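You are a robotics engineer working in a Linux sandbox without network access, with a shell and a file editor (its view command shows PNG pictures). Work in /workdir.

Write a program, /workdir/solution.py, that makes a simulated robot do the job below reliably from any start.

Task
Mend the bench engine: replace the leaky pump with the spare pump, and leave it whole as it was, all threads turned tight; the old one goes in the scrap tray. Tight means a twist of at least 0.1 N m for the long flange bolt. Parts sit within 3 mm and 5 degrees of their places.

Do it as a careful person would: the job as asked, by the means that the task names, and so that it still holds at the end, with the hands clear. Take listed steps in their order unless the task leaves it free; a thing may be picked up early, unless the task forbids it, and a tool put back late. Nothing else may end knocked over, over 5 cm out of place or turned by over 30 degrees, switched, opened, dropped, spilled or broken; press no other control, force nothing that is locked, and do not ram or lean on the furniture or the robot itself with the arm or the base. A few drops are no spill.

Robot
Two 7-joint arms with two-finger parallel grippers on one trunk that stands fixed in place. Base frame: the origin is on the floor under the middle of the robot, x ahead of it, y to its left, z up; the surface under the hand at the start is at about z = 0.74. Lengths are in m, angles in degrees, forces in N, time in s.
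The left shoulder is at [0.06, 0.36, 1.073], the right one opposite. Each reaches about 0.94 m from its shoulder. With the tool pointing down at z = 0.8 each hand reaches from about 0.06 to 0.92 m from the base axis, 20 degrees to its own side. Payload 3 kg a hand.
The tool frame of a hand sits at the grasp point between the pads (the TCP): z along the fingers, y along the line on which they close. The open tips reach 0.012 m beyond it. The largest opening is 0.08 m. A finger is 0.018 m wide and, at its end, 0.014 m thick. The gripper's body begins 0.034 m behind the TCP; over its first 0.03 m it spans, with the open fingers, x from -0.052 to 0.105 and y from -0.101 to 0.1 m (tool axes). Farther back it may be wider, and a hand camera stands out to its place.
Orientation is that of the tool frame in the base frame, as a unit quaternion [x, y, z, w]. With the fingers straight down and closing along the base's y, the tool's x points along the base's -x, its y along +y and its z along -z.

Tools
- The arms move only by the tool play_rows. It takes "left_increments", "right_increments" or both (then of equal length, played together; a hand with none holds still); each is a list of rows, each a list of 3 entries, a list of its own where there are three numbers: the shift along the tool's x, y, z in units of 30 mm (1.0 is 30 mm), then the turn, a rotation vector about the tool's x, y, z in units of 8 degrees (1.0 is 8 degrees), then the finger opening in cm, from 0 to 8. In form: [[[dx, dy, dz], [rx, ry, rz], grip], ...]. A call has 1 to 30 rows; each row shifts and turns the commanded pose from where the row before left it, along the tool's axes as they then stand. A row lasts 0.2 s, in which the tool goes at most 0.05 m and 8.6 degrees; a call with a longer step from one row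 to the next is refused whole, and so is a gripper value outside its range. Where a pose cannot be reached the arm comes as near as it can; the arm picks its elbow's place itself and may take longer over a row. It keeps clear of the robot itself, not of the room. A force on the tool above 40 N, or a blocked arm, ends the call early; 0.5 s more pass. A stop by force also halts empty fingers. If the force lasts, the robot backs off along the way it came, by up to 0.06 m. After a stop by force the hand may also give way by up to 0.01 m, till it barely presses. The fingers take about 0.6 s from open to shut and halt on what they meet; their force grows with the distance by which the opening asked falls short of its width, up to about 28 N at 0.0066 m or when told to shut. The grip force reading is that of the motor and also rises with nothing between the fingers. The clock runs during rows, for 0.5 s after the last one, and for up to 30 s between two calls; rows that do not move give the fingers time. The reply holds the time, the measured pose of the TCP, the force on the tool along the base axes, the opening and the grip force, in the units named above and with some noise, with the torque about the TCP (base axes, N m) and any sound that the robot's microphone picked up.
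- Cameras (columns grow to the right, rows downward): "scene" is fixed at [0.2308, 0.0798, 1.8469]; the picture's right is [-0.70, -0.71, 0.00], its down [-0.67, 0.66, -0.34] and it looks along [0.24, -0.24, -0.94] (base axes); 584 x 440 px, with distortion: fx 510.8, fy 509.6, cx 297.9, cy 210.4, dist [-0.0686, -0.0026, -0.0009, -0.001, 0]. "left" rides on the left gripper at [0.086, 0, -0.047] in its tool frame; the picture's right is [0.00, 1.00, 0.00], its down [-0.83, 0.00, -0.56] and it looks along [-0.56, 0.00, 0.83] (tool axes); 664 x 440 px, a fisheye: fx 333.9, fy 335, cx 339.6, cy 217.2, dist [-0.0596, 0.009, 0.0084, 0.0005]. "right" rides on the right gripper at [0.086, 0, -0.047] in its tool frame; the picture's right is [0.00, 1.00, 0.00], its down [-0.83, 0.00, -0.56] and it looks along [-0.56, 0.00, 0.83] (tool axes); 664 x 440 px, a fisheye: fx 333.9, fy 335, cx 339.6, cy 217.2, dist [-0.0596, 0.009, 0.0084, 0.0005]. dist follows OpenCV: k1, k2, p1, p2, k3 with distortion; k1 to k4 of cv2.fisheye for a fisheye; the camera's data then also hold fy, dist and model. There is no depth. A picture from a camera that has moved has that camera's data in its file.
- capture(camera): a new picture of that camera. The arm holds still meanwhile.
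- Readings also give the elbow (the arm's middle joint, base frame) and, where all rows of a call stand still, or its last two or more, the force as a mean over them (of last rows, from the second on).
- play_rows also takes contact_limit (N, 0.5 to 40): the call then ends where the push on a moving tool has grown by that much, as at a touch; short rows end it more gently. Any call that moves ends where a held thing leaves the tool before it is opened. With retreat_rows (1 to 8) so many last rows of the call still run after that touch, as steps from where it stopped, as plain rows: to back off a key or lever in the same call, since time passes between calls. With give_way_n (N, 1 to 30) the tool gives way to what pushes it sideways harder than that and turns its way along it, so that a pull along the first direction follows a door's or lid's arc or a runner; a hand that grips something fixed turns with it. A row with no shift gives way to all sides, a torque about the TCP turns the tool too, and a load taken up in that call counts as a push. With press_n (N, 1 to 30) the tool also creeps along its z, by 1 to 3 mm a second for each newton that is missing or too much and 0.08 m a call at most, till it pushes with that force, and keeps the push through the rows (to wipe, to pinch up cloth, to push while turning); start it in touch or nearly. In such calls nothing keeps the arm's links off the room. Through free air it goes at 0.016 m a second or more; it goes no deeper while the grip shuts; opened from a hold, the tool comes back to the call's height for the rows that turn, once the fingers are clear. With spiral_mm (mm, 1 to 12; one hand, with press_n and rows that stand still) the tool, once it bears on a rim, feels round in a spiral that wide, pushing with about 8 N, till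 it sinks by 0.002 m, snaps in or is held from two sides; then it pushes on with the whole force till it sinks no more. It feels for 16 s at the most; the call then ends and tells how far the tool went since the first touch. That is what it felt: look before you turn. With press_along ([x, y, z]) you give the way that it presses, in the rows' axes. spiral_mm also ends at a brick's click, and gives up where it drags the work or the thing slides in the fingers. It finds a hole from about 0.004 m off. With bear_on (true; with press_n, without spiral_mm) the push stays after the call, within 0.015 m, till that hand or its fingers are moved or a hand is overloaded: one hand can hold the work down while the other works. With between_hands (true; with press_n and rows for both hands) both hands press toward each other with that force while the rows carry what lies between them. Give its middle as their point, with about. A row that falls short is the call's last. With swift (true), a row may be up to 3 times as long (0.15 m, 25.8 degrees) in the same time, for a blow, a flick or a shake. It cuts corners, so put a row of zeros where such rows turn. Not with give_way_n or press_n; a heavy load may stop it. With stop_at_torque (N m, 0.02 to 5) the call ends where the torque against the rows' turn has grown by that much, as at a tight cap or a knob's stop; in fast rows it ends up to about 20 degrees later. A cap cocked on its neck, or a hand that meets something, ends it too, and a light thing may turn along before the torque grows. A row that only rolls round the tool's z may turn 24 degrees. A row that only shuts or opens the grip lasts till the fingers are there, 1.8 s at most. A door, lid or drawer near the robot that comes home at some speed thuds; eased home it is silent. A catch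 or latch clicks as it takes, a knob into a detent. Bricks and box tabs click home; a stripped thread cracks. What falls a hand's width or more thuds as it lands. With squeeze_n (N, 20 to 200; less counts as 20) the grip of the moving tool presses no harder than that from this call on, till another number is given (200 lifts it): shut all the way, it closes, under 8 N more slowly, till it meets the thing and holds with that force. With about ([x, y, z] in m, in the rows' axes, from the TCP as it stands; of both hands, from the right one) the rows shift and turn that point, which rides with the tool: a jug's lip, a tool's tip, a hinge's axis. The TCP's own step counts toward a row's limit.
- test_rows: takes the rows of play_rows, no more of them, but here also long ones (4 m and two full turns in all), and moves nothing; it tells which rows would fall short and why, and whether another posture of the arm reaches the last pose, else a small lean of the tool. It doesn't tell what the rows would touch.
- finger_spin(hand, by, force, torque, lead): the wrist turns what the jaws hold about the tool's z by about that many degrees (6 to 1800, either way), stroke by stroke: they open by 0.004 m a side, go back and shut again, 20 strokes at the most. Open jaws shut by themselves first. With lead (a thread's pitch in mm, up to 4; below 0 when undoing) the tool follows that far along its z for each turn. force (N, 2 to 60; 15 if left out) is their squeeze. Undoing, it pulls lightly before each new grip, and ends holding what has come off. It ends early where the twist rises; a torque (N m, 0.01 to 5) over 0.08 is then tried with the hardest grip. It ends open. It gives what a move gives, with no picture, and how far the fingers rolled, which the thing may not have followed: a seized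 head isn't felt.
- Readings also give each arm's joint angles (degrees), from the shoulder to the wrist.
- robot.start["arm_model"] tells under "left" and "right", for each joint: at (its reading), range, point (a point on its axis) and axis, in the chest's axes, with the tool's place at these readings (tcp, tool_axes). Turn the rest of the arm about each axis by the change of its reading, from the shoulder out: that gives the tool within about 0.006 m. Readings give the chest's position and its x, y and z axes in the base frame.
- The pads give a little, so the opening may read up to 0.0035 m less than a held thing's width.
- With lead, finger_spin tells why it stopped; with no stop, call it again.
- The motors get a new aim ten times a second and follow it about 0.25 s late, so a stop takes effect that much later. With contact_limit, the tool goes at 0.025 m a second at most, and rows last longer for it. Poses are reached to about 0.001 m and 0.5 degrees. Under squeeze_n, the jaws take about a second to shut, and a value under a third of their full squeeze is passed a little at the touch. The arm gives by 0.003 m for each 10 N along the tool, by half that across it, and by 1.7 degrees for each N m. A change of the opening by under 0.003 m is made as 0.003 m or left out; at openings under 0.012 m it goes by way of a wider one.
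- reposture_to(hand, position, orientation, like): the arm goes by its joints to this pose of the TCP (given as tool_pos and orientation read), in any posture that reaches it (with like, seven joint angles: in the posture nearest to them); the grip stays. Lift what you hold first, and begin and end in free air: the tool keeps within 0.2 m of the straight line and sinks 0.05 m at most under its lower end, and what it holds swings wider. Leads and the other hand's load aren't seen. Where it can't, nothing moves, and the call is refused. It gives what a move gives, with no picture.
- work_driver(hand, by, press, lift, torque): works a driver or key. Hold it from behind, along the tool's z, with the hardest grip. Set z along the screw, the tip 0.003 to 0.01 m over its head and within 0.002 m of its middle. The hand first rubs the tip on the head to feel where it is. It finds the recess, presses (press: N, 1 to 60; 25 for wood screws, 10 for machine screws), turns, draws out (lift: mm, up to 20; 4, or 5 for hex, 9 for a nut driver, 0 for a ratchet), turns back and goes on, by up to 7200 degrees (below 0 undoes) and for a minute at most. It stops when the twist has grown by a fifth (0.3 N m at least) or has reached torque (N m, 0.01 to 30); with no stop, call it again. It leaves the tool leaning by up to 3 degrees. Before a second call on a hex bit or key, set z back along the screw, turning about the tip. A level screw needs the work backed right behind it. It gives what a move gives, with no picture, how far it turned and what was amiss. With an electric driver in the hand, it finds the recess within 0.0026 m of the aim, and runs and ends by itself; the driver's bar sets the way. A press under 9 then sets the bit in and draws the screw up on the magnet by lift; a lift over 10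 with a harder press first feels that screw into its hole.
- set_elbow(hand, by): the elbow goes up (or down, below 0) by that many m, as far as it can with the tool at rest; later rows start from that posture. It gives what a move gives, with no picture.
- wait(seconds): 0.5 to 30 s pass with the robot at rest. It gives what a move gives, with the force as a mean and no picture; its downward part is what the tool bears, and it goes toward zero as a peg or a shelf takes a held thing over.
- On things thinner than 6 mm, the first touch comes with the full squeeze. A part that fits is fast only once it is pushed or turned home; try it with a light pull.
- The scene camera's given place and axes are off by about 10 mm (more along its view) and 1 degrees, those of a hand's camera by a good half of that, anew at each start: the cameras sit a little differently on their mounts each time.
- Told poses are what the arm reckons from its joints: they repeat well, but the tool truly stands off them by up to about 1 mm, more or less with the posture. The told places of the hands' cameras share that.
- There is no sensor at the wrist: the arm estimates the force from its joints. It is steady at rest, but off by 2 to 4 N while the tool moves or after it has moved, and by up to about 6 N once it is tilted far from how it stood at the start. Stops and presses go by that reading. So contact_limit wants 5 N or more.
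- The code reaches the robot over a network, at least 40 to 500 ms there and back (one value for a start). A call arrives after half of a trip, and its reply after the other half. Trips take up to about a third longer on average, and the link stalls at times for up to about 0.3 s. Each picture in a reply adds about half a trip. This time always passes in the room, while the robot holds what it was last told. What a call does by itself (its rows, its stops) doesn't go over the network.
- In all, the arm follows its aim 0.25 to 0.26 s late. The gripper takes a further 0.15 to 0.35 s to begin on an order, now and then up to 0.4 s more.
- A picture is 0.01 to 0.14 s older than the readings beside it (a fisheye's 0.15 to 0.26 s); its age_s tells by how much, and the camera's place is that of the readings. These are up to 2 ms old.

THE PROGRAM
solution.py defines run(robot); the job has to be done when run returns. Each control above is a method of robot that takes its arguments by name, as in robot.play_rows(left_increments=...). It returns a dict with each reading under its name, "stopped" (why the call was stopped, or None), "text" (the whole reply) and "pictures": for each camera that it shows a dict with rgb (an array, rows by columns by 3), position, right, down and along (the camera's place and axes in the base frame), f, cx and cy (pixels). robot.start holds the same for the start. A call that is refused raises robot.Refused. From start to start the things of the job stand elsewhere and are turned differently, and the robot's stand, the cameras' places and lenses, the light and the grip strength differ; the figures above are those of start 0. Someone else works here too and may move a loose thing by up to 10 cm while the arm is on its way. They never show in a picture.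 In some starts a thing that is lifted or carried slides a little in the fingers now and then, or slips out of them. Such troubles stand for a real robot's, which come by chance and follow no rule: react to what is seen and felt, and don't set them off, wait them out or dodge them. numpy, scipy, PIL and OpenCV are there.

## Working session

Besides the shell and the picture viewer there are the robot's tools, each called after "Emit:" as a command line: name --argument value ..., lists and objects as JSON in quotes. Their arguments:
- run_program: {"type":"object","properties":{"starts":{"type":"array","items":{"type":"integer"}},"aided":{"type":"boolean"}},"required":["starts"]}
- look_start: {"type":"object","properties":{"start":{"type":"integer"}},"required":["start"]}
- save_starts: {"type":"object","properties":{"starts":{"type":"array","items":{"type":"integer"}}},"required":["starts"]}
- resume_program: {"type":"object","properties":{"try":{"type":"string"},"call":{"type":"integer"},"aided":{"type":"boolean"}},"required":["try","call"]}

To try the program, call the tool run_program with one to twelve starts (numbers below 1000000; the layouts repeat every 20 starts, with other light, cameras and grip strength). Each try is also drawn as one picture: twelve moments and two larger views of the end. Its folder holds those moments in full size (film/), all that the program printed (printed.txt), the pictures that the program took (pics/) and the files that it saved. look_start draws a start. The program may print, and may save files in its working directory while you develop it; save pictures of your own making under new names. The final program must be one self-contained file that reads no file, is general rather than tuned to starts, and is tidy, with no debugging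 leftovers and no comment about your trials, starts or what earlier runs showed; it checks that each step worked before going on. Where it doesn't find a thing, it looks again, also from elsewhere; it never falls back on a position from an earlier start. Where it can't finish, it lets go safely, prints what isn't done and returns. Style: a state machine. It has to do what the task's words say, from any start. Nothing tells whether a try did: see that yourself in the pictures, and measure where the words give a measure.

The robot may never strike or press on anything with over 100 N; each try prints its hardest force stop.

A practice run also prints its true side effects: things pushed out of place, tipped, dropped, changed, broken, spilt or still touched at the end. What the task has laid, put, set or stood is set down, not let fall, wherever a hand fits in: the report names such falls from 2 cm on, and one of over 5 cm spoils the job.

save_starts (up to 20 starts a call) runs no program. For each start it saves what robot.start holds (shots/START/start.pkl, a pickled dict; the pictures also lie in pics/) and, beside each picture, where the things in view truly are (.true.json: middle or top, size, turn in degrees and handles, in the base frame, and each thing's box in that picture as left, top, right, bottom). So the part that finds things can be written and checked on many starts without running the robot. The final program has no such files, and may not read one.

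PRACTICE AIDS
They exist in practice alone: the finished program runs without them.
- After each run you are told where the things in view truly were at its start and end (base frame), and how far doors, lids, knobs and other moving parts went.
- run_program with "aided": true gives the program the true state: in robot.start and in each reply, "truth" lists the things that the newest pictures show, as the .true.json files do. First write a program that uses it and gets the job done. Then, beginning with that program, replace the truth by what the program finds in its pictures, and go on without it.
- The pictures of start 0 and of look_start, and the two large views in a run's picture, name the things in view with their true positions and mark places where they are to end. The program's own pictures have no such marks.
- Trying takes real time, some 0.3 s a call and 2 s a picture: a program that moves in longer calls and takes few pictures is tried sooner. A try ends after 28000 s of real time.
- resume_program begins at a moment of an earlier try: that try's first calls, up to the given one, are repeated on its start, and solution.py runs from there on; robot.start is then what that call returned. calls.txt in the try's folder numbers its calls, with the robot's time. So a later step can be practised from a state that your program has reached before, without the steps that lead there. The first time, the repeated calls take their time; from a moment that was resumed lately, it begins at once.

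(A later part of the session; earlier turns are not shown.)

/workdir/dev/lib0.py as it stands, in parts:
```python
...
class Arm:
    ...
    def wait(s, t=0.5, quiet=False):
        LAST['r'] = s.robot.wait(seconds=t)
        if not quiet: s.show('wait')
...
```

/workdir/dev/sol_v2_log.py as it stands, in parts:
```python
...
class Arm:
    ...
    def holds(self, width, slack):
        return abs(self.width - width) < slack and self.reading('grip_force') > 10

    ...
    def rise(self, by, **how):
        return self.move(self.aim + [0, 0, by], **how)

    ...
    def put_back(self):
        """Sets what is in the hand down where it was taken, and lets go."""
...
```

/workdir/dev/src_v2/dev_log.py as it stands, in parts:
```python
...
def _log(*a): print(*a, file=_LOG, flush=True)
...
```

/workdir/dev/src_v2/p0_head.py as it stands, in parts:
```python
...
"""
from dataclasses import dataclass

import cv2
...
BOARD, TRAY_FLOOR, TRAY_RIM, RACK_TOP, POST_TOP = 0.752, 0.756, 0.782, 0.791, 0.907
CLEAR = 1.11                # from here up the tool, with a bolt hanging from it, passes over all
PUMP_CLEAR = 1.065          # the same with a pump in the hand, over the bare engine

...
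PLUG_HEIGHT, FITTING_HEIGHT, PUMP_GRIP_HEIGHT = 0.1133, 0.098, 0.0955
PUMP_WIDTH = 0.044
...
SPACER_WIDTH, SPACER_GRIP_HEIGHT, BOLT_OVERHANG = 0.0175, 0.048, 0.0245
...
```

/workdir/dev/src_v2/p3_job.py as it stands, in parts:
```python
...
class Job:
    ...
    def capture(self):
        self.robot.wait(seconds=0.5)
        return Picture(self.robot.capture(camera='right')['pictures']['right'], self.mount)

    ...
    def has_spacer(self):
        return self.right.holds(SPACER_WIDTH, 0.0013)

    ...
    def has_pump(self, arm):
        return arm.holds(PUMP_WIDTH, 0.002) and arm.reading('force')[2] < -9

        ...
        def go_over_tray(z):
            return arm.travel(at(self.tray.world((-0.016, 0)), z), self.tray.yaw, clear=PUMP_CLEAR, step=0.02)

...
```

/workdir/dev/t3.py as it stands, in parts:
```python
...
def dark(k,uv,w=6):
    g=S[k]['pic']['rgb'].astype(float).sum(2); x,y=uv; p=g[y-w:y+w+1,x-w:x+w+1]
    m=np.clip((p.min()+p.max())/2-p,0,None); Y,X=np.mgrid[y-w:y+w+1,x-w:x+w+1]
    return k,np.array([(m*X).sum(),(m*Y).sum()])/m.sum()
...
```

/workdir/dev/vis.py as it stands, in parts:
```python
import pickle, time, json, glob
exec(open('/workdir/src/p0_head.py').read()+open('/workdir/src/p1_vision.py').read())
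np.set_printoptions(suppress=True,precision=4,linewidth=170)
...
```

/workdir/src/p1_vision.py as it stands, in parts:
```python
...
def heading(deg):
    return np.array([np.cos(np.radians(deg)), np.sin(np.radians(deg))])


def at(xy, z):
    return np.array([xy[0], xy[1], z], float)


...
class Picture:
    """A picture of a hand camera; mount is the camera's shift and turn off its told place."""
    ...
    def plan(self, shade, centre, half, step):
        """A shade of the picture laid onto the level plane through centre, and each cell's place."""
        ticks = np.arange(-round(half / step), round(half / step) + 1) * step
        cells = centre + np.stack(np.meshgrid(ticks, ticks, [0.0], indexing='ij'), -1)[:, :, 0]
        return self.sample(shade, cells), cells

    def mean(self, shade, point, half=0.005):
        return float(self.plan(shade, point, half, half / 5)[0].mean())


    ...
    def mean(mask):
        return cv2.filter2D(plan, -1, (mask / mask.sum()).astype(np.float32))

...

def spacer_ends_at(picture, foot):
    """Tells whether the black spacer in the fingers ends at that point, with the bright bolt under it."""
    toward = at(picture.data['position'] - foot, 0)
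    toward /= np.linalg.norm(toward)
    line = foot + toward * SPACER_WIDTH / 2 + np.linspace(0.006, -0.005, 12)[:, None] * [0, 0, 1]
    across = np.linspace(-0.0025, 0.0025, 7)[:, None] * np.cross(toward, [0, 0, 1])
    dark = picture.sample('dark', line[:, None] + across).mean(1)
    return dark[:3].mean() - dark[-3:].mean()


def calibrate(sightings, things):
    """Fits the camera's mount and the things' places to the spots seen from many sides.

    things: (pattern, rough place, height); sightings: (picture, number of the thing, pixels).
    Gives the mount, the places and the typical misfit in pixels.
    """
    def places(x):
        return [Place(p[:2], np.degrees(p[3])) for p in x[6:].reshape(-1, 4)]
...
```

```bash
cd /workdir; cat src/p3_job.py
```

```text
# ---------------------------------------------------------------- the job

@dataclass
class Bolt:
    """A flange bolt with its spacer. Yaws are the hand's, from the engine's."""
    name: str
    post: tuple
    grip_yaw: float         # at which the hand's body clears the pump when the fingers reach the spacer
    sweep: float            # how far the fingers can roll about yaw 90 beside the pump
    hole: tuple
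    lean: float             # the hand's pitch that keeps an inward forearm off the pump at that hole
    tight: float = None     # the height at which shut fingers touch its head when it is tight
    top: float = None       # the same, as last felt
    parked: np.ndarray = None
    stage: str = 'in the leaky pump'


class Job:
    """The state machine: each state does one step, checks it and gives the next state."""

    def __init__(self, robot):
        self.robot = robot
        self.left, self.right = Arm(robot, 'left'), Arm(robot, 'right')
        self.mount = np.zeros(6)
        self.engine = self.rack = self.tray = self.spare = self.pump = None
        self.bolts = [Bolt('right', POST_HOLES.spots[0], 90, 60, RACK_HOLES.spots[2], -10),
                      Bolt('front', POST_HOLES.spots[2], 180, 120, RACK_HOLES.spots[1], -10),
                      Bolt('left', POST_HOLES.spots[1], 90, 60, RACK_HOLES.spots[0], 0)]
        self.bolt = self.bolts[0]
        self.scrapped = self.fitted = False
        self.tries = {}

    def run(self):
        state = self.find_engine
        try:
            while state:
                state = state()
        except (Trouble, self.robot.Refused) as trouble:
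            self.give_up(trouble)

    def again(self, state, why, most=4):
        """The state to try once more, unless that has failed too often."""
        self.tries[why] = self.tries.get(why, 0) + 1
        if self.tries[why] > most:
            raise Trouble(why)
        print(f'Trying again: {why}.')
        return state

    def next_state(self):
        """Turns to the bolt that is due; they go back in the opposite order."""
        due = (('in the leaky pump', self.check_rack), ('loose in the spare pump', self.start_bolt),
               ('in the rack', self.fetch_bolt if self.fitted else self.lift_leaky), ('started', self.tighten_bolt))
        for stage, state in due:
            for bolt in self.bolts[::-1] if stage == 'in the rack' else self.bolts:
                if bolt.stage == stage:
                    self.bolt = bolt
                    return state
        return self.withdraw

    # ---- looking

    def capture(self):
        self.robot.wait(seconds=0.5)
        return Picture(self.robot.capture(camera='right')['pictures']['right'], self.mount)

    def look(self, target, yaw=0.0, pitch=0.0, slant=24.0, distance=0.2):
        """A picture of the target, seen at that slant from the vertical."""
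        sight = at(heading(yaw) * np.sin(np.radians(slant)), -np.cos(np.radians(slant)))
        pos = target - sight * distance - tool_axes(yaw, pitch) @ CAMERA_ON_TOOL
        if not self.right.travel(at(pos, max(pos[2], CLEAR - 0.01)), yaw, pitch, clear=CLEAR - 0.01):
            raise Trouble('the right hand was blocked on its way')
        return self.capture()

    def search(self, what, find, near, z, distance):
        """Looks from one place after another till find(picture, near) gives the thing."""
        for shift in ((0, 0), (0, -0.12), (0, 0.12), (-0.1, 0), (0.1, 0)):
            for yaw, slant in ((0, 24), (90, 30)):
                found = find(self.look(at(near + shift, z), yaw, 0, slant, distance), near + shift)
                if found:
                    return found
        raise Trouble(f'{what} is not to be seen')

    def see_engine_pump(self, near, distance=0.2):
        return self.search('the pump on the engine', lambda picture, xy: find_pump(picture, xy, 0.22, POST_TOP),
                           near, POST_TOP + PLUG_HEIGHT, distance)

    def see_spare(self):
        near = self.spare.xy if self.spare else self.engine.world((0.04, -0.33))
        self.spare = self.search('the spare pump', lambda picture, xy: find_pump(picture, xy, 0.18, BOARD),
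                                 near, BOARD + PLUG_HEIGHT, 0.3)

    def see_bare_engine(self):
        """Finds the posts, which the pump hides, and the tray beside them."""
        def find(picture, xy):
            holes = find_spots(picture, POST_HOLES, at(xy, POST_TOP), 0.12, self.engine.yaw + np.array([-45, 45]))
            self.tray = find_tray(picture, self.tray.xy, 0.12) or self.tray
            return holes is not None and fit_place(POST_HOLES.spots, holes)

        seen = self.search('the bare engine', find, self.engine.xy, POST_TOP, 0.28)
        if gap(seen.xy, self.engine.xy) > 0.002 or abs(seen.yaw - self.engine.yaw) > 1:
            self.engine = seen

    # ---- states: finding the things

    def find_engine(self):
        if not self.left.travel(np.array(LEFT_REST), 0):
            raise Trouble('the left hand was blocked on its way')
        self.engine = self.see_engine_pump(np.array([0.52, 0.0]), 0.28)
        return self.survey

    def survey(self):
        """Sees pump and rack from several sides, which also tells how the camera sits."""
        def find_rack(picture, xy):
            holes = find_spots(picture, RACK_HOLES, at(xy, RACK_TOP), 0.2, self.engine.yaw + np.array([0, 180]))
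            return holes is not None and fit_place(RACK_HOLES.spots, holes)

        plug_level = POST_TOP + PLUG_HEIGHT
        views = ((0, 0, 24, 0.2), (90, 20, 24, 0.2), (180, 0, 24, 0.14), (90, -15, 34, 0.16))
        pictures = [self.look(at(self.engine.xy, plug_level), *view) for view in views]
        beside = self.engine.world((0, -0.22))
        rack = self.search('the rack', find_rack, beside, RACK_TOP, 0.35)
        pictures.append(self.look(at(rack.xy, RACK_TOP), 0, 0, 19, 0.35))
        things, sightings = [(PLUGS, self.engine, plug_level), (RACK_HOLES, rack, RACK_TOP)], []
        for k, (pattern, place, z) in enumerate(things):
            for picture in pictures[:len(views) + k]:
                spots = find_spots(picture, pattern, at(place.xy, z), 0.035, place.yaw + np.array([-10, 10]))
                if spots is not None:
                    sightings.append((picture, k, picture.project(spots)))
        seen = [k for _, k, _ in sightings]
        if seen.count(0) < 3 or seen.count(1) < 2:
            return self.again(self.find_engine, 'pump and rack were not seen from enough sides')
        mount, places, misfit = calibrate(sightings, things)
        if misfit > 0.8:
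            return self.again(self.find_engine, 'the views of pump and rack disagree')
        self.mount, (self.engine, self.rack) = mount, places
        self.tray = self.search('the scrap tray', lambda picture, xy: find_tray(picture, xy, 0.2),
                                self.engine.world((0.04, 0.15)), TRAY_RIM, 0.4)
        return self.check_rack

    def cramped(self):
        return gap(self.rack.world(RACK_HOLES.spots[2]), RIGHT_SHOULDER) < FOLDED_REACH

    def rack_room(self, spare):
        """The room between a spare pump at that place and the low parts of a hand at the rack."""
        hand = [(along, across) for along in np.linspace(-0.11 if self.cramped() else -0.056, 0.056, 12)
                for across in np.linspace(-0.04, 0.04, 9)]
        x, y = spare.local(self.rack.world(hand)).T
        fittings = np.hypot(np.maximum(abs(x + 0.043) - 0.043, 0), np.maximum(abs(y) - 0.04, 0))
        return min(fittings.min(), np.hypot(x, y).min() - 0.052)

    def check_rack(self):
        self.see_spare()
        return self.feel_bolt if self.rack_room(self.spare) > RACK_ROOM else self.shift_spare

    def shift_spare(self):
        """Stands the spare pump further from the rack."""
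        if not self.take_spare_up(0.012):
            return self.again(self.check_rack, 'the spare pump could not be shifted')
        aside = Place(self.spare.xy, self.spare.yaw)
        while self.rack_room(aside) < 2 * RACK_ROOM:
            aside.xy = aside.xy + 0.005 * heading(self.rack.yaw - 90)
        if self.right.move(at(aside.xy, self.right.aim[2]), step=0.005, contact_limit=12):
            self.right.load = at(aside.xy, self.right.load[0][2]), self.right.load[1]
        self.right.put_back()
        self.right.rise(0.05)
        self.see_spare()
        if self.rack_room(self.spare) < RACK_ROOM:
            return self.again(self.shift_spare, 'the spare pump is still in the way at the rack')
        return self.feel_bolt

    # ---- handling bolts

    def post(self):
        return self.engine.world(self.bolt.post)

    def lean(self):
        return self.bolt.lean if self.cramped() else 0.0

    def touch_head(self, xy, yaw, lowest, highest, pitch=0.0):
        """The height at which shut fingers touch a bolt's head, or None if they find none."""
        arm = self.right
        arm.hover(at(xy, highest + 0.004), yaw, 0.0, pitch)
        height = arm.lower(lowest - 0.005, step=0.0025)
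        arm.rise(0.005)
        return height if height > lowest - 0.003 else None

    def feel_thread(self):
        """How far the bolt stands above tight."""
        bolt = self.bolt
        highest = (bolt.top if bolt.top and bolt.stage == 'started' else bolt.tight + THREAD_LENGTH) + 0.001
        bolt.top = self.touch_head(self.post(), self.engine.yaw + 90, bolt.tight, highest)
        if bolt.top is None:
            raise Trouble(f'the {bolt.name} bolt is not in its place')
        return bolt.top - bolt.tight

    def straddle_head(self, yaw):
        arm = self.right
        arm.hover(at(self.post(), self.bolt.top + 0.004), yaw, ROUND_HEAD)
        arm.lower(self.bolt.top - HEAD_DROP, push=8)

    def turn_bolt(self, turns):
        """Turns the bolt stroke by stroke, out for turns above 0; the fingers follow the thread."""
        arm, bolt = self.right, self.bolt
        sweep = np.sign(turns) * bolt.sweep
        yaw = self.engine.yaw + 90 - sweep / 2
        stroke = ([[NOTHING, NOTHING, 0.0]] + roll_rows(sweep, 0.0)
                  + [[NOTHING, NOTHING, ROUND_HEAD]] + roll_rows(-sweep, ROUND_HEAD))
        strokes, per_call = int(np.ceil(360 * turns / sweep)), 30 // len(stroke)
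        self.straddle_head(yaw)
        for done in range(0, strokes, per_call):
            top = bolt.top + THREAD_PITCH * done * sweep / 360
            arm.settle(at(self.post(), np.clip(top, bolt.tight, bolt.tight + THREAD_LENGTH) - HEAD_DROP), yaw)
            if not arm.play(stroke * min(per_call, strokes - done)):
                arm.jaws(ROUND_HEAD)

    def resists(self):
        """One slow stroke inward; tells whether the head stood still, so that its corners wedged the jaws apart."""
        arm = self.right
        yaw = self.engine.yaw + 120
        arm.move(at(self.post(), self.bolt.tight - HEAD_DROP), yaw, step=0.003, contact_limit=12)
        arm.settle(at(self.post(), self.bolt.tight - HEAD_DROP), yaw)
        arm.jaws(0.0)
        widths = [arm.width]
        for _ in range(4):
            arm.play(roll_rows(-15, 0.0, 5))
            widths.append(arm.width)
        arm.jaws(ROUND_HEAD)
        return np.ptp(widths) > 0.0005

    def take_spacer_up(self, pos, yaw):
        """Lifts a spacer with the bolt that hangs in it; tells whether both are in the hand."""
        arm = self.right
        arm.hover(pos + [0, 0, 0.035], yaw, ROUND_SPACER, self.lean())
        if arm.lower(pos[2], push=8, step=0.004) > pos[2] + 0.003:
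            arm.rise(0.03)
            return False
        arm.settle(pos, yaw)
        arm.jaws(0.0)
        arm.load = arm.pos, yaw
        if self.has_spacer() and arm.rise(0.05, step=0.004, contact_limit=10) and self.has_spacer():
            return True
        arm.put_back()
        arm.rise(0.03)
        return False

    def has_spacer(self):
        return self.right.holds(SPACER_WIDTH, 0.0013)

    def stand_spacer(self, xy, yaw, surface):
        """Carries the spacer over a hole, lowers the bolt into it and lets go; gives its grip's place."""
        arm = self.right
        level = surface + SPACER_GRIP_HEIGHT
        above = at(xy, level + BOLT_OVERHANG + 0.012)
        if not (arm.travel(above, yaw, arm.pitch) and arm.settle(above, yaw) and self.has_spacer()):
            arm.put_back()
            return None
        if arm.lower(level - 0.008, step=0.0025) > level + 0.012:
            arm.rise(0.02)
            arm.put_back()
            return None
        pos = at(arm.pos, level)
        arm.release()
        return pos

    def stir_spacer(self, pos, yaw, radius):
        """Moves a standing spacer round a small circle, so that its bolt finds the hole."""
        arm = self.right
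        arm.hover(pos + [0, 0, 0.05], yaw, ROUND_SPACER, self.lean())
        arm.lower(pos[2], push=8)
        arm.jaws(0.0)
        for angle in range(0, 361, 45):
            arm.move(at(pos[:2] + radius * heading(angle), pos[2] + 0.003), contact_limit=8)
        arm.move(pos + [0, 0, 0.003], contact_limit=8)
        arm.lower(pos[2] - 0.003)
        arm.release()

    def hangs_in_hole(self, pos, yaw, expected):
        """Tells whether the bolt in the spacer at pos went down to the expected height; helps it if not."""
        for radius in (0.0015, 0.003, 0.0045, None):
            top = self.touch_head(pos[:2], yaw, expected, expected + BOLT_OVERHANG + 0.002, self.lean())
            if top is None or top < expected + 0.004:
                return top is not None
            if radius:
                self.stir_spacer(pos, yaw, radius)
        return False

    # ---- states: taking the bolts out

    def feel_bolt(self):
        bolt = self.bolt
        seen = self.see_engine_pump(self.engine.xy)
        if gap(seen.xy, self.engine.xy) > 0.003:
            self.engine = seen
            return self.again(self.survey, 'the engine has moved')
        if bolt.tight is None:
            top = self.touch_head(self.post(), self.engine.yaw + 90, HEAD_TOUCH, HEAD_TOUCH + 0.004)
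            if top is None:
                return self.again(self.find_engine, f'the {bolt.name} bolt was not felt')
            bolt.tight = bolt.top = top
        else:
            self.feel_thread()
        return self.undo_bolt

    def undo_bolt(self):
        bolt = self.bolt
        self.turn_bolt(max(bolt.tight + THREAD_LENGTH - bolt.top, 0) / THREAD_PITCH + 0.6)
        if self.feel_thread() < THREAD_LENGTH - 0.0012:
            return self.again(self.undo_bolt, f'the {bolt.name} bolt is not out of its thread')
        return self.lift_bolt

    def lift_bolt(self):
        bolt = self.bolt
        if not self.take_spacer_up(at(self.post(), bolt.tight - SPACER_DROP), self.engine.yaw + bolt.grip_yaw):
            return self.again(self.feel_bolt, f'the {bolt.name} bolt did not come out with its spacer')
        return self.park_bolt

    def park_bolt(self):
        bolt = self.bolt
        bolt.parked = self.stand_spacer(self.rack.world(bolt.hole), self.rack.yaw, RACK_TOP)
        if bolt.parked is None:
            return self.again(self.check_rack, f'the {bolt.name} bolt did not get to the rack')
        bolt.stage = 'in the rack'
        if not self.hangs_in_hole(bolt.parked, self.rack.yaw, RACK_TOP + SPACER_GRIP_HEIGHT + SPACER_DROP):
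            raise Trouble(f'the {bolt.name} bolt does not stand in the rack')
        if self.cramped():
            self.right.raise_elbow()
        return self.next_state()

    # ---- handling pumps

    def take_pump_up(self, arm, xy, yaw, foot, by):
        """Grips the head of a pump from just above it and lifts; tells whether the pump came along."""
        grip = at(xy, foot + PUMP_GRIP_HEIGHT)
        arm.hover(grip + [0, 0, 0.04], yaw, ROUND_PUMP)
        if arm.lower(grip[2], push=8, step=0.005) < grip[2] + 0.003:
            arm.jaws(0.0)
            arm.load = arm.pos, yaw
            if arm.holds(PUMP_WIDTH, 0.002) and arm.rise(by + 0.006, step=0.006) and self.has_pump(arm):
                return True
            arm.put_back()
        arm.jaws(ROUND_PUMP)
        arm.rise(0.05)
        return False

    def has_pump(self, arm):
        return arm.holds(PUMP_WIDTH, 0.002) and arm.reading('force')[2] < -9

    def take_spare_up(self, by):
        """Looks again from close by, as the spare pump may have been moved, and lifts it."""
        arm = self.right
        yaw = wrap(self.spare.yaw - 80, 180) + 80
        arm.jaws(ROUND_PUMP)
        if not arm.travel(at(self.spare.xy, BOARD + PUMP_GRIP_HEIGHT + 0.07), yaw):
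            return False
        seen = find_pump(self.capture(), self.spare.xy, 0.01, BOARD)
        if seen is None:
            before = self.spare
            self.see_spare()
            if gap(before.xy, self.spare.xy) > 0.003 or abs(wrap(before.yaw - self.spare.yaw)) > 3:
                return False
            arm.travel(at(self.spare.xy, BOARD + PUMP_GRIP_HEIGHT + 0.07), yaw)
        else:
            self.spare = Place(seen.xy, self.spare.yaw + wrap(seen.yaw - self.spare.yaw, 180))
        return self.take_pump_up(arm, self.spare.xy, yaw + wrap(self.spare.yaw - yaw, 180), BOARD, by)

    def rest_right(self):
        self.right.travel(at(self.engine.world((-0.05, -0.3)), CLEAR + 0.04), 0)

    # ---- states: changing the pump

    def lift_leaky(self):
        self.pump = self.see_engine_pump(self.engine.xy)
        self.rest_right()
        if not self.take_pump_up(self.left, self.pump.xy, self.pump.yaw, POST_TOP, 0.06):
            self.left.travel(np.array(LEFT_REST), 0)
            return self.again(self.lift_leaky, 'the leaky pump did not come off')
        return self.scrap_leaky

    def scrap_leaky(self):
        arm, level = self.left, TRAY_FLOOR + PUMP_GRIP_HEIGHT

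        def go_over_tray(z):
            return arm.travel(at(self.tray.world((-0.016, 0)), z), self.tray.yaw, clear=PUMP_CLEAR, step=0.02)

        if go_over_tray(PUMP_CLEAR):
            self.see_bare_engine()
        if self.has_pump(arm) and go_over_tray(level + 0.04) and self.has_pump(arm):
            if arm.lower(level - 0.012, push=10) > level + 0.01:
                arm.move(at(arm.aim, PUMP_CLEAR), step=0.02)
                return self.again(self.scrap_leaky, 'the leaky pump met something above the floor of the tray')
        elif self.has_pump(arm):
            return self.again(self.scrap_leaky, 'the way to the tray was blocked')
        arm.release()
        arm.travel(np.array(LEFT_REST), 0)
        return self.check_scrap

    def check_scrap(self):
        def find(picture, xy):
            self.tray = find_tray(picture, self.tray.xy, 0.12) or self.tray
            return find_pump(picture, xy, 0.2, TRAY_FLOOR)

        self.pump = self.search('the leaky pump', find, self.tray.xy + [0, -0.12], TRAY_FLOOR + PLUG_HEIGHT, 0.3)
        self.scrapped = abs(self.tray.local(self.pump.world(POST_HOLES.spots))).max() < TRAY_SIDE / 2 - 0.008
        if self.scrapped:
            return self.lift_spare
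        self.rest_right()
        yaw = wrap(self.pump.yaw, 180)
        lifted = self.take_pump_up(self.left, self.pump.xy, yaw, TRAY_FLOOR, 0.06)
        return self.again(self.scrap_leaky if lifted else self.check_scrap, 'the leaky pump is not in the tray')

    def lift_spare(self):
        self.see_bare_engine()
        self.see_spare()
        if not self.take_spare_up(0.06):
            return self.again(self.lift_spare, 'the spare pump did not come up', 6)
        return self.fit_spare

    def fit_spare(self):
        arm, level = self.right, POST_TOP + PUMP_GRIP_HEIGHT
        yaw = self.engine.yaw + (0 if abs(wrap(arm.load[1] - self.spare.yaw)) < 90 else 180)
        above = at(self.engine.xy, level + 0.045)
        if arm.travel(above, yaw, clear=PUMP_CLEAR, step=0.02) and arm.settle(above, yaw) and self.has_pump(arm):
            if arm.lower(level - 0.012, push=12) < level + 0.012:
                arm.release()
                arm.rise(0.05)
                return self.align_spare
            arm.move(at(arm.aim, PUMP_CLEAR), step=0.006)
        arm.put_back()
        arm.rise(0.05)
        return self.again(self.lift_spare, 'the spare pump did not go onto the shaft')

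    def align_spare(self):
        """Turns the pump on its shaft till its ears lie over the posts."""
        arm = self.right
        self.pump = self.see_engine_pump(self.engine.xy)
        skew = wrap(self.pump.yaw - self.engine.yaw)
        self.fitted = gap(self.pump.xy, self.engine.xy) < 0.0025 and abs(skew) < 0.6
        if self.fitted:
            return self.next_state()
        grip = at(self.engine.xy, POST_TOP + PUMP_GRIP_HEIGHT)
        arm.hover(grip + [0, 0, 0.045], self.pump.yaw, ROUND_PUMP)
        arm.lower(grip[2], push=8, step=0.005)
        arm.jaws(0.0)
        if arm.holds(PUMP_WIDTH, 0.002):
            arm.rise(0.004)
            for swing in (2, -2, 0):
                arm.move(at(self.engine.xy, arm.aim[2]), self.engine.yaw + swing)
            arm.lower(grip[2] - 0.008, push=10)
        arm.release()
        arm.rise(0.05)
        return self.again(self.align_spare, 'the spare pump does not sit square on the engine')

    # ---- states: putting the bolts in

    def fetch_bolt(self):
        if not self.take_spacer_up(self.bolt.parked, self.rack.yaw):
            return self.again(self.fetch_bolt, f'the {self.bolt.name} bolt did not come out of the rack')
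        if self.cramped():
            self.right.raise_elbow()
        return self.insert_bolt

    def insert_bolt(self):
        bolt = self.bolt
        yaw = self.engine.yaw + bolt.grip_yaw
        pos = self.stand_spacer(self.post(), yaw, bolt.tight - SPACER_DROP - SPACER_GRIP_HEIGHT)
        if pos is None:
            return self.again(self.align_spare, f'the {bolt.name} bolt did not go into the pump')
        bolt.stage = 'loose in the spare pump'
        if not self.hangs_in_hole(pos, yaw, bolt.tight + THREAD_LENGTH):
            raise Trouble(f'the {bolt.name} bolt does not stand in the pump')
        bolt.top = bolt.tight + THREAD_LENGTH
        return self.start_bolt

    def start_bolt(self):
        bolt = self.bolt
        self.turn_bolt(-2)
        if self.feel_thread() > THREAD_LENGTH - 0.0012:
            return self.again(self.align_spare, f'the {bolt.name} bolt does not take its thread')
        bolt.stage = 'started'
        return self.next_state()

    def tighten_bolt(self):
        bolt = self.bolt
        self.turn_bolt(-max(bolt.top - bolt.tight, 0.0001) / THREAD_PITCH)
        in_a_row = 0
        for _ in range(8):
            in_a_row = in_a_row + 1 if self.resists() else 0
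            if in_a_row == 3:
                break
        if self.feel_thread() > 0.0012 or in_a_row < 3:
            return self.again(self.tighten_bolt, f'the {bolt.name} bolt is not tight')
        bolt.stage = 'tight'
        return self.next_state()

    # ---- the end

    def withdraw(self):
        self.rest_right()
        self.right.jaws(8.0)
        print('Done: the spare pump is on, its bolts are tight and the leaky pump is in the scrap tray.')

    def give_up(self, why):
        for arm in (self.left, self.right):
            if arm.load:
                arm.put_back()
            arm.jaws(max(arm.grip, ROUND_SPACER))
            arm.move(at(arm.aim, max(arm.aim[2], CLEAR + 0.04)))
        undone = [f'the {bolt.name} bolt is {bolt.stage}' for bolt in self.bolts if bolt.stage != 'tight']
        undone += ['the leaky pump is not in the scrap tray'] * (not self.scrapped)
        undone += ['the spare pump is not on the engine'] * (not self.fitted)
        print(f'Stopped, as {why}. Not done: {"; ".join(undone)}.')


def run(robot):
    Job(robot).run()
```

```bash
cd /workdir; cat src/dev_log.py; cat dev/t11.py; cat dev/summ.py; ls runs | tail -30; ls dev
```

```text
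# ---- dev logging
import time as _time, pickle as _pickle
np.set_printoptions(suppress=True, precision=4, linewidth=200)
_T0 = _time.time(); _LOG = open('log.txt', 'w'); _J = {}
def _log(*a): print(*a, file=_LOG, flush=True)
_play = Arm.play
def _play2(self, rows, **kw):
    ok = _play(self, rows, **kw); r = self.reply; _J['t'] = r['time_s']
    e = Rotation.from_matrix(self.axes @ tool_axes(0).T).as_euler('xyz', degrees=True).round(1)
    _log(f"  [{r['time_s']:.0f}] {self.hand[0]} n{len(rows)} {kw.get('contact_limit', '')} p{self.pos} e{e} F{self.reading('force')} w{self.width} g{self.reading('grip_force')}", (r['stopped'] or '')[:75], 'REACH' if 'reach' in r['text'] else '')
    return ok
Arm.play = _play2
def _truth(job):
    tr = job.robot.capture(camera='right').get('truth') if 'truth' in job.robot.start else None
    for o in tr or []:
        if any(n in o['name'] for n in ('pump', 'spacer', 'bolt')) and 'leaflet' not in o['name']:
            s = f"{o['name']} {o['centre']} {o['yaw']} {o['tilt']}"
            if s not in _J: _J[s] = 1; _log('     T', s)
def _wrap(name, truth):
    f = getattr(Job, name)
    def g(self, *a, **k):
        _log(f"{name} {self.bolt.name} t={_J.get('t', 0):.0f} real={_time.time() - _T0:.0f}")
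        out = f(self, *a, **k)
        _log(f"{name} ->", getattr(out, '__name__', out), *([self.engine, self.rack, self.mount, self.tray] if name == 'survey' else []), *([self.pump] if name == 'align_spare' else []))
        if truth: _truth(self)
        return out
    g.__name__ = name; setattr(Job, name, g)
for _n in 'find_engine survey check_rack shift_spare feel_bolt undo_bolt lift_bolt park_bolt lift_leaky scrap_leaky check_scrap lift_spare fit_spare align_spare fetch_bolt insert_bolt start_bolt tighten_bolt touch_head resists stir_spacer stand_spacer'.split():
    _wrap(_n, _n in ('survey', 'undo_bolt', 'lift_bolt', 'park_bolt', 'lift_spare', 'fit_spare', 'fetch_bolt', 'insert_bolt', 'start_bolt', 'tighten_bolt', 'stand_spacer'))
import sys,glob,json,re,numpy as np
sys.path.insert(0,'/workdir')
from PIL import Image
import solution as S
CAM=np.column_stack([[0,1,0],[-0.83,0,-0.56],[-0.56,0,0.83]]); u,_,vt=np.linalg.svd(CAM); CAM=u@vt
def load(f,mount):
    d=json.load(open(f)); d['rgb']=np.array(Image.open(f[:-4]+'png').convert('RGB')); d.setdefault('f',d.get('fx'))
    P=S.Picture(d,mount); T=P.told_axes@CAM.T
    return P,np.array(d['position'])-T@S.CAMERA_ON_TOOL
if __name__=='__main__':
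  for d in sorted(glob.glob('/workdir/runs/02[23]*')):
    L=open(d+'/log.txt').read()
    m=np.array(re.search(r'survey -> check_rack.*?\)\) \[(.*?)\]',L).group(1).split(),float)
    out=[]
    for f in sorted(glob.glob(d+'/pics/*right.json')):
        z=json.load(open(f))['position'][2]
        if not(0.918<z<0.94 or 1.051<z<1.07): continue
        P,g=load(f,m)
        if abs(g[2]-0.889)<0.0025 or abs(g[2]-1.0197)<0.0025:
            out.append(f[-14:-11]+':'+'/'.join(f'{S.spacer_ends_at(P,g-[0,0,0.048-k]):.2f}' for k in (0,0.004,0.007)))
    print(d[-3:],' '.join(out))
import sys,glob,re,collections
for d in sorted(sum([glob.glob(f'/workdir/runs/{a}*') for a in sys.argv[1:]],[])):
    L=open(d+'/log.txt').read().split('\n')
    print('==',d.split('/')[-1], open(d+'/printed.txt').read().strip()[:400])
    st=collections.Counter()
    for i,l in enumerate(L):
        m=re.search(r'stopped in row \d+ \(\w+ hand\): (.{0,30})',l)
        if m: st[m.group(1)]+=1
        if 'REACH' in l: st['REACH']+=1
        if l.startswith(('stir_spacer ','shift_spare ')) and '->' not in l: st[l.split()[0]]+=1
    print('  ',dict(st))
    print('   touch',[round(float(l.split()[-1]),4) if 'None' not in l else None for l in L if l.startswith('touch_head ->')])
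    print('   resists',''.join(l.split()[-1][0] for l in L if l.startswith('resists ->')), 'align',[l[15:] for l in L if l.startswith('align_spare ->')][:3])
    print('   real',[l for l in L if 'real=' in l][-1])
022_start13
022_start14
022_start17
022_start18
022_start4
023_start100
023_start102
023_start103
023_start105
023_start106
023_start108
023_start109
023_start110
023_start112
023_start116
023_start119
023_start133
024_start3
025_start203
025_start206
025_start223
025_start226
025_start243
025_start246
025_start263
025_start266
025_start283
025_start286
025_start303
025_start306
cam.py
corr0.npy
e1.py
e10.py
e11.py
e12.py
e13.py
e14.py
e2.py
e3.py
e4.py
e5.py
e6.py
e7.py
e8.py
e9.py
ik.py
lib0.py
mont.py
mounts014.pkl
sol_v2_log.py
src_v1
src_v2
summ.py
t1.py
t10.py
t11.py
t2.py
t3.py
t4.py
t5.py
t6.py
t7.py
t8.py
t9.py
vis.py
```

```bash
cd /workdir; cat src/dev_e19.py; ls runs/025_start203/pics | head -50; cat runs/025_start2*/printed.txt | head -60
```

```text
def run(robot):
    np.set_printoptions(suppress=True, precision=4, linewidth=200)
    T = {o['name']: o for o in robot.start['truth']}
    o = T['leaky pump']; S = Place(np.array([o['centre'][0] - 0.016, o['centre'][1]]), 0)
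    J = Job(robot); R = J.right
    J.left.travel(np.array(LEFT_REST), 0)
    J.engine = S; J.rack = Place(S.world((-0.084, -0.215)), 90); J.bolt = b = J.bolts[1]
    b.tight = b.top = 0.9908
    J.turn_bolt(6.6)
    log = open('log.txt', 'w')
    def truth():
        tr = robot.capture(camera='right').get('truth') or []
        return [(o['name'][:4], round(1000 * (o['centre'][2] - R.pos[2])), o['tilt']) for o in tr if o['name'] in ('spacer', 'long flange bolt') and gap(o['centre'], R.pos) < 0.02]
    D = 0.022
    places = [(S.world((0.1, 0)), 180, 0.9703 - D), (J.rack.world((0, 0)), 90, 0.839 - D)]
    k = 0; slides = []
    for n in range(24):
        xy, yaw, z = places[k]
        R.hover(at(xy, z + 0.05), yaw, ROUND_SPACER); R.lower(z, push=8, step=0.006); R.settle(at(xy, z), yaw); R.jaws(0.0); z0 = R.pos[2]; w0 = R.width
        R.load = R.pos, yaw
        ok = R.rise(0.05, step=0.004, contact_limit=10); w1 = R.width
        print(n, 'lift', ok, R.pos, w0, w1, truth(), (R.reply['stopped'] or '')[:60], file=log, flush=True)
        if not ok or abs(w1 - SPACER_WIDTH) > 0.0013:
            slides.append(f'{n}:lost@lift'); R.put_back(); R.rise(0.03); continue
        k = 1 - k; xy2, yaw2, z2 = places[k]
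        above = at(xy2, z2 + 0.06)
        ok = R.travel(above, yaw2) and R.settle(above, yaw2)
        print(n, 'over', ok, R.pos, R.width, truth(), (R.reply['stopped'] or '')[:60], file=log, flush=True)
        if not ok or abs(R.width - SPACER_WIDTH) > 0.0013:
            slides.append(f'{n}:lost@carry'); break
        zt = R.lower(z2 - 0.008, step=0.004); d = 1000 * ((zt - z2) - (z0 - z)); R.release()
        print(n, 'down', round(d, 1), truth(), file=log, flush=True)
        if abs(d) > 1.6: slides.append(f'{n}:{d:.1f}')
    R.rise(0.08)
    print(slides)
000_left.json
000_left.png
000_right.json
000_right.png
000_scene.json
000_scene.png
045_right.json
045_right.png
051_right.json
051_right.png
056_right.json
056_right.png
063_right.json
063_right.png
068_right.json
068_right.png
072_right.json
072_right.png
083_right.json
083_right.png
096_right.json
096_right.png
102_right.json
102_right.png
107_right.json
107_right.png
114_right.json
114_right.png
120_right.json
120_right.png
125_right.json
125_right.png
135_right.json
135_right.png
148_right.json
148_right.png
161_right.json
161_right.png
174_right.json
174_right.png
187_right.json
187_right.png
201_right.json
201_right.png
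215_right.json
215_right.png
219_right.json
219_right.png
224_right.json
224_right.png
['1:4.1', '2:lost@lift', '4:3.8', '5:lost@lift', '6:lost@lift', '7:lost@lift', '8:lost@lift', '9:lost@lift', '10:lost@lift', '12:4.0', '13:lost@lift', '14:lost@lift', '15:lost@lift', '16:lost@lift', '18:4.1', '19:lost@lift', '20:lost@lift', '22:4.6', '23:lost@lift']
['1:4.3', '2:lost@lift', '4:4.5', '5:lost@lift', '7:4.1', '8:lost@lift', '10:3.7', '11:lost@lift', '13:4.3', '14:lost@lift', '15:lost@lift', '16:lost@lift', '17:lost@lift', '19:4.4', '20:lost@lift', '21:lost@lift', '22:lost@lift']
['1:3.4', '2:lost@lift', '4:3.1', '5:lost@lift', '6:lost@lift', '7:lost@lift', '9:3.9', '10:lost@lift', '12:3.0', '13:lost@lift', '15:3.4', '16:lost@lift', '17:lost@lift', '18:lost@lift', '20:4.2', '21:lost@lift', '22:lost@lift', '23:lost@lift']
['1:3.4', '2:lost@lift', '3:lost@lift', '4:lost@lift', '5:lost@lift', '7:3.1', '8:lost@lift', '10:3.0', '11:lost@lift', '13:2.9', '14:lost@lift', '15:lost@lift', '16:lost@lift', '17:lost@lift', '18:lost@lift', '19:lost@lift', '20:lost@lift', '21:lost@lift', '22:lost@lift', '23:lost@lift']
['1:3.6', '2:lost@lift', '4:4.1', '5:lost@lift', '7:3.6', '8:lost@lift', '10:2.9', '11:lost@lift', '12:8.5', '13:3.7', '14:lost@lift', '15:lost@lift', '17:3.2', '18:lost@lift', '19:lost@lift', '20:lost@lift', '21:lost@lift', '23:3.6']
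['1:4.1', '2:lost@lift', '3:lost@lift', '4:lost@lift', '6:2.9', '7:lost@lift', '9:3.6', '10:lost@lift', '12:3.5', '13:lost@lift', '14:lost@lift', '16:2.7', '17:lost@lift', '19:3.1', '20:lost@lift', '22:3.0', '23:lost@lift']
['1:3.9', '2:lost@lift', '4:4.0', '5:lost@lift', '6:lost@lift', '7:18.3', '8:4.1', '9:lost@lift', '10:lost@lift', '12:3.6', '13:lost@lift', '14:lost@lift', '15:lost@lift', '16:lost@lift', '18:3.5', '19:lost@lift', '20:lost@lift', '21:lost@lift', '22:lost@lift', '23:lost@lift']
['1:3.5', '2:lost@lift', '4:3.5', '5:lost@lift', '7:3.4', '8:lost@lift', '10:2.4', '11:lost@lift', '13:3.3', '14:lost@lift', '16:3.4', '17:lost@lift', '18:lost@lift', '19:lost@lift', '21:3.4', '22:lost@lift', '23:lost@lift']
['1:2.3', '2:lost@lift', '3:lost@lift', '4:lost@lift', '5:lost@lift', '6:lost@lift', '8:2.6', '9:lost@lift', '10:10.0', '11:2.4', '12:lost@lift', '14:2.7', '15:lost@lift', '16:lost@lift', '17:lost@lift', '18:lost@lift', '20:2.5', '21:lost@lift', '22:lost@lift']
['1:3.4', '2:lost@lift', '4:3.6', '5:lost@lift', '7:3.9', '8:lost@lift', '9:lost@lift', '10:lost@lift', '11:lost@lift', '13:3.7', '14:lost@lift', '15:lost@lift', '17:4.1', '18:lost@lift', '20:27.7', '21:lost@lift', '22:lost@lift']
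```

```bash
cd /workdir; python3 - <<'E'
import re
def sub(path, a, b):
    s=open(path).read(); assert s.count(a)==1,(path,a,s.count(a)); open(path,'w').write(s.replace(a,b))
V,J,H='src/p1_vision.py','src/p3_job.py','src/p0_head.py'
sub(H,"PUMP_CLEAR = 1.065 ","PUMP_CLEAR = 1.085 ")
sub(V,'''def spacer_ends_at(picture, foot):
    """Tells whether the black spacer in the fingers ends at that point, with the bright bolt under it."""
''','''def spacer_edge(picture, foot):
    """The contrast between the black spacer in the fingers, if it ends at foot, and the bright bolt under it."""
''')
sub(V,'''    return dark[:3].mean() - dark[-3:].mean()

''','''    return dark[:3].mean() - dark[-3:].mean()


def riding_likeness(before, after, point):
    """Near 1 if what the first picture shows round that point has come along with the camera."""
    way = np.subtract(after.data['position'], before.data['position'])
    first, second = before.plan('dark', point, 0.012, 0.0005)[0], after.plan('dark', point + way, 0.012, 0.0005)[0]
    return np.corrcoef(first.ravel(), second.ravel())[0, 1]

''')
sub(J,'''        self.tries = {}
''','''        self.tries = Counter()
''')
sub(H,'''from dataclasses import dataclass
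''','''from collections import Counter
from dataclasses import dataclass
''')
sub(J,'''        self.tries[why] = self.tries.get(why, 0) + 1
''','''        self.tries[why] += 1
''')
sub(J,'''    def next_state(self):''','''    def doubts(self, slid, what):
        """Tells whether to grip anew what seems to have slid; twice at most, as a picture may mislead."""
        self.tries[what] += bool(slid)
        return slid and self.tries[what] <= 2

    def next_state(self):''')
sub(J,'''    def capture(self):
        self.robot.wait(seconds=0.5)
        return Picture(self.robot.capture(camera='right')['pictures']['right'], self.mount)
''','''    def capture(self, hand='right'):
        self.robot.wait(seconds=0.5)
        return Picture(self.robot.capture(camera=hand)['pictures'][hand], self.mount * (hand == 'right'))
''')
sub(J,'''        if self.has_spacer() and arm.rise(0.05, step=0.004, contact_limit=10) and self.has_spacer():
            return True
        arm.put_back()
''','''        lifted = self.has_spacer() and arm.rise(0.05, step=0.004, contact_limit=10) and self.has_spacer()
        if lifted and arm.rise(0.03, step=0.015) and self.has_spacer():
            edge = spacer_edge(self.capture(), arm.pos - [0, 0, SPACER_GRIP_HEIGHT])
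            if not self.doubts(edge < 0.5, f'{self.bolt.name} bolt {self.bolt.stage}'):
                return True
        arm.put_back()
''')
sub(J,'''            if arm.holds(PUMP_WIDTH, 0.002) and arm.rise(by + 0.006, step=0.006) and self.has_pump(arm):
                return True
            arm.put_back()
''','''            before, head = self.capture(arm.hand), at(xy + 0.018 * heading(yaw), foot + PLUG_HEIGHT)
            if arm.holds(PUMP_WIDTH, 0.002) and arm.rise(by + 0.006, step=0.006) and self.has_pump(arm):
                if not self.doubts(riding_likeness(before, self.capture(arm.hand), head) < 0.8, f'{arm.hand} pump'):
                    return True
            arm.put_back()
''')
sub(J,"self.pump.yaw, POST_TOP, 0.06)","self.pump.yaw, POST_TOP, 0.075)")
sub(J,"go_over_tray(level + 0.04)","go_over_tray(level + 0.055)")
sub(J,"push=10) > level + 0.01:","push=10) > level + 0.022:")
sub(J,"above = at(self.engine.xy, level + 0.045)","above = at(self.engine.xy, level + 0.06)")
E
cat >> src/dev_log.py <<'E'
def _wrapf(name):
    f = globals()[name]
    def g(*a):
        out = f(*a); _log(f"V {name} {out:.2f}"); return out
    globals()[name] = g
_wrapf('spacer_edge'); _wrapf('riding_likeness')
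E
cat >> dev/summ.py <<'E'
    print('   edge',[l.split()[-1] for l in L if l.startswith('V spacer')],'ride',[l.split()[-1] for l in L if l.startswith('V riding')])
E
grep -n "tilt\|lower(level" src/p3_job.py; grep -A25 "^scrap_leaky" runs/023_start100/log.txt | head -40;  grep -A25 "^fit_spare" runs/023_start100/log.txt | head -20
```

```text
265:        if arm.lower(level - 0.008, step=0.0025) > level + 0.012:
398:            if arm.lower(level - 0.012, push=10) > level + 0.022:
433:            if arm.lower(level - 0.012, push=12) < level + 0.012:
scrap_leaky left t=611 real=645
  [615] l n15  p[0.5888 0.169  1.0655] e[0.1 0.3 0.1] F[-0.4, 0.4, -17.7] w0.0439 g24.0  
  [618] r n8  p[ 0.5371 -0.1113  1.1154] e[ 0.  -0.1 -0.1] F[2.7, 0.0, -0.2] w0.0 g16.7  
  [621] l n1  p[0.5889 0.1691 1.0654] e[-0.2  0.   0.1] F[0.2, 0.8, -18.0] w0.0439 g23.9  
  [624] l n9  p[0.5889 0.1693 0.8916] e[-0.2  0.  -0. ] F[0.9, 0.4, -18.5] w0.0439 g23.8  
  [628] l n18 10 p[0.5893 0.1695 0.852 ] e[0.  0.1 0.1] F[0.1, 0.7, -13.5] w0.0439 g24.0 stopped in row 16 (left hand): the force on the tool changed by as much as  
  [630] l n5 10 p[0.5892 0.1694 0.8521] e[0.  0.2 0. ] F[1.0, 0.5, -15.2] w0.0439 g24.3 stopped in row 3 (left hand): the force on the tool changed by as much as w 
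  [632] l n1  p[0.5898 0.1695 0.8529] e[0.  0.1 0.1] F[1.5, 1.0, -0.6] w0.066 g0.0  
  [634] l n7  p[0.587  0.1696 1.1095] e[-0.1 -0.1  0.1] F[0.4, 0.7, -1.8] w0.066 g0.0  
  [637] l n11  p[0.4197 0.5396 1.1994] e[-0.2 -0.2  0. ] F[0.6, -0.7, 0.1] w0.066 g0.0  
scrap_leaky -> check_scrap
check_scrap left t=637 real=672
  [639] r n5  p[0.5691 0.0491 1.0984] e[ 0.  -0.1 -0.1] F[0.1, -1.2, -0.7] w0.0 g16.5  
check_scrap -> lift_spare
lift_spare left t=639 real=675
  [644] r n5  p[ 0.5366 -0.1083  1.1165] e[ 0.  -0.1  0. ] F[-0.2, 0.5, -0.4] w0.0 g16.4  
  [648] r n9  p[ 0.5512 -0.4402  1.0997] e[ 0.2 -0.1 -0. ] F[0.9, 1.0, 0.0] w0.0 g16.8  
  [652] r n1  p[ 0.5514 -0.4402  1.0995] e[ 0.  -0.1 -0.1] F[1.6, -0.2, -0.3] w0.0666 g0.1  
  [655] r n11  p[ 0.588  -0.44    1.1099] e[ 0.  -0.2 81.2] F[1.2, -1.0, -1.2] w0.0666 g0.0  
  [658] r n8  p[ 0.5881 -0.4411  0.9167] e[ 0.  -0.2 81. ] F[-0.1, -0.1, -2.2] w0.0666 g0.0  
  [661] r n2  p[ 0.5883 -0.4407  0.887 ] e[ 0.  -0.2 81. ] F[1.5, 0.4, 0.5] w0.0666 g0.0  
  [664] r n9 8 p[ 0.588  -0.4412  0.8479] e[ 0.  -0.2 81. ] F[1.3, -0.8, 0.3] w0.0666 g0.0  
  [665] r n1  p[ 0.5878 -0.4413  0.8479] e[ 0.  -0.2 81. ] F[0.8, -0.7, 0.3] w0.0439 g24.0  
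  [669] r n12  p[ 0.5882 -0.4414  0.9134] e[ 0.1 -0.1 81. ] F[1.2, 0.2, -18.1] w0.0439 g23.9  
lift_spare -> fit_spare
     T spare pump [0.586, -0.456, 0.873] 171.0 0
     T leaky pump [0.606, 0.17, 0.812] -90.0 0
fit_spare left t=669 real=697
  [672] r n8  p[ 0.5873 -0.4417  1.0646] e[ 0.1 -0.2 81. ] F[0.8, -0.9, -19.4] w0.0439 g24.1  
  [676] r n17  p[ 0.5646 -0.1098  1.0648] e[ -0.    0.2 179.5] F[1.1, -1.5, -18.4] w0.0439 g24.1  
  [677] r n1  p[ 0.5652 -0.11    1.0474] e[ -0.    0.3 179.4] F[1.2, 0.3, -16.5] w0.0439 g24.2  
  [678] r n1 12 p[ 0.565  -0.1101  1.0468] e[ -0.    0.2 179.9] F[0.9, -0.5, -18.3] w0.0439 g24.3  
  [679] r n1 12 p[ 0.5636 -0.1105  1.0471] e[ -0.    0.3 179.9] F[1.3, -1.0, -17.5] w0.0439 g23.9  
  [683] r n19 12 p[ 0.5652 -0.11    1.0036] e[  0.   -0.3 179.9] F[2.3, 1.9, -15.0] w0.0439 g24.5 stopped in row 18 (right hand): the force on the tool changed by as much as 
  [685] r n5 12 p[ 0.5651 -0.11    1.0036] e[  0.   -0.3 180. ] F[3.2, 0.6, -15.5] w0.0439 g24.6 stopped in row 3 (right hand): the force on the tool changed by as much as  
  [686] r n1  p[ 0.5638 -0.1101  1.0039] e[ -0.    0.5 179.9] F[0.7, -1.5, 1.0] w0.066 g0.0  
fit_spare left t=669 real=697
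  [672] r n8  p[ 0.5873 -0.4417  1.0646] e[ 0.1 -0.2 81. ] F[0.8, -0.9, -19.4] w0.0439 g24.1  
  [676] r n17  p[ 0.5646 -0.1098  1.0648] e[ -0.    0.2 179.5] F[1.1, -1.5, -18.4] w0.0439 g24.1  
  [677] r n1  p[ 0.5652 -0.11    1.0474] e[ -0.    0.3 179.4] F[1.2, 0.3, -16.5] w0.0439 g24.2  
  [678] r n1 12 p[ 0.565  -0.1101  1.0468] e[ -0.    0.2 179.9] F[0.9, -0.5, -18.3] w0.0439 g24.3  
  [679] r n1 12 p[ 0.5636 -0.1105  1.0471] e[ -0.    0.3 179.9] F[1.3, -1.0, -17.5] w0.0439 g23.9  
  [683] r n19 12 p[ 0.5652 -0.11    1.0036] e[  0.   -0.3 179.9] F[2.3, 1.9, -15.0] w0.0439 g24.5 stopped in row 18 (right hand): the force on the tool changed by as much as 
  [685] r n5 12 p[ 0.5651 -0.11    1.0036] e[  0.   -0.3 180. ] F[3.2, 0.6, -15.5] w0.0439 g24.6 stopped in row 3 (right hand): the force on the tool changed by as much as  
  [686] r n1  p[ 0.5638 -0.1101  1.0039] e[ -0.    0.5 179.9] F[0.7, -1.5, 1.0] w0.066 g0.0  
  [688] r n2  p[ 0.5638 -0.1098  1.0534] e[ -0.1  -0.  179.9] F[0.9, -1.3, -1.5] w0.066 g0.1  
fit_spare -> align_spare
     T spare pump [0.579, -0.11, 0.963] -90.0 0
align_spare left t=688 real=722
  [689] r n2  p[ 0.5637 -0.1098  1.1009] e[ -0.1   0.1 179.9] F[1.8, -1.8, -0.9] w0.066 g0.1  
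  [695] r n24  p[ 0.5681 -0.1096  1.1553] e[-0.3 -0.  -0.2] F[1.4, 0.6, -1.7] w0.066 g0.0  
align_spare -> fetch_bolt Place(xy=array([ 0.5632, -0.1099]), yaw=np.float64(-0.3309374317037254))
fetch_bolt left t=695 real=727
  [700] r n12  p[ 0.4793 -0.3703  1.109 ] e[-0.1 -0.4 90.2] F[1.0, 0.6, 0.1] w0.066 g0.0  
  [702] r n1  p[ 0.4793 -0.3702  1.1091] e[ 0.  -0.3 89.8] F[0.8, 0.5, 0.2] w0.0281 g0.0  
  [705] r n10  p[ 0.479  -0.3702  0.8734] e[-0.2 -0.  89.9] F[2.3, 0.1, -1.4] w0.0281 g0.0  
```

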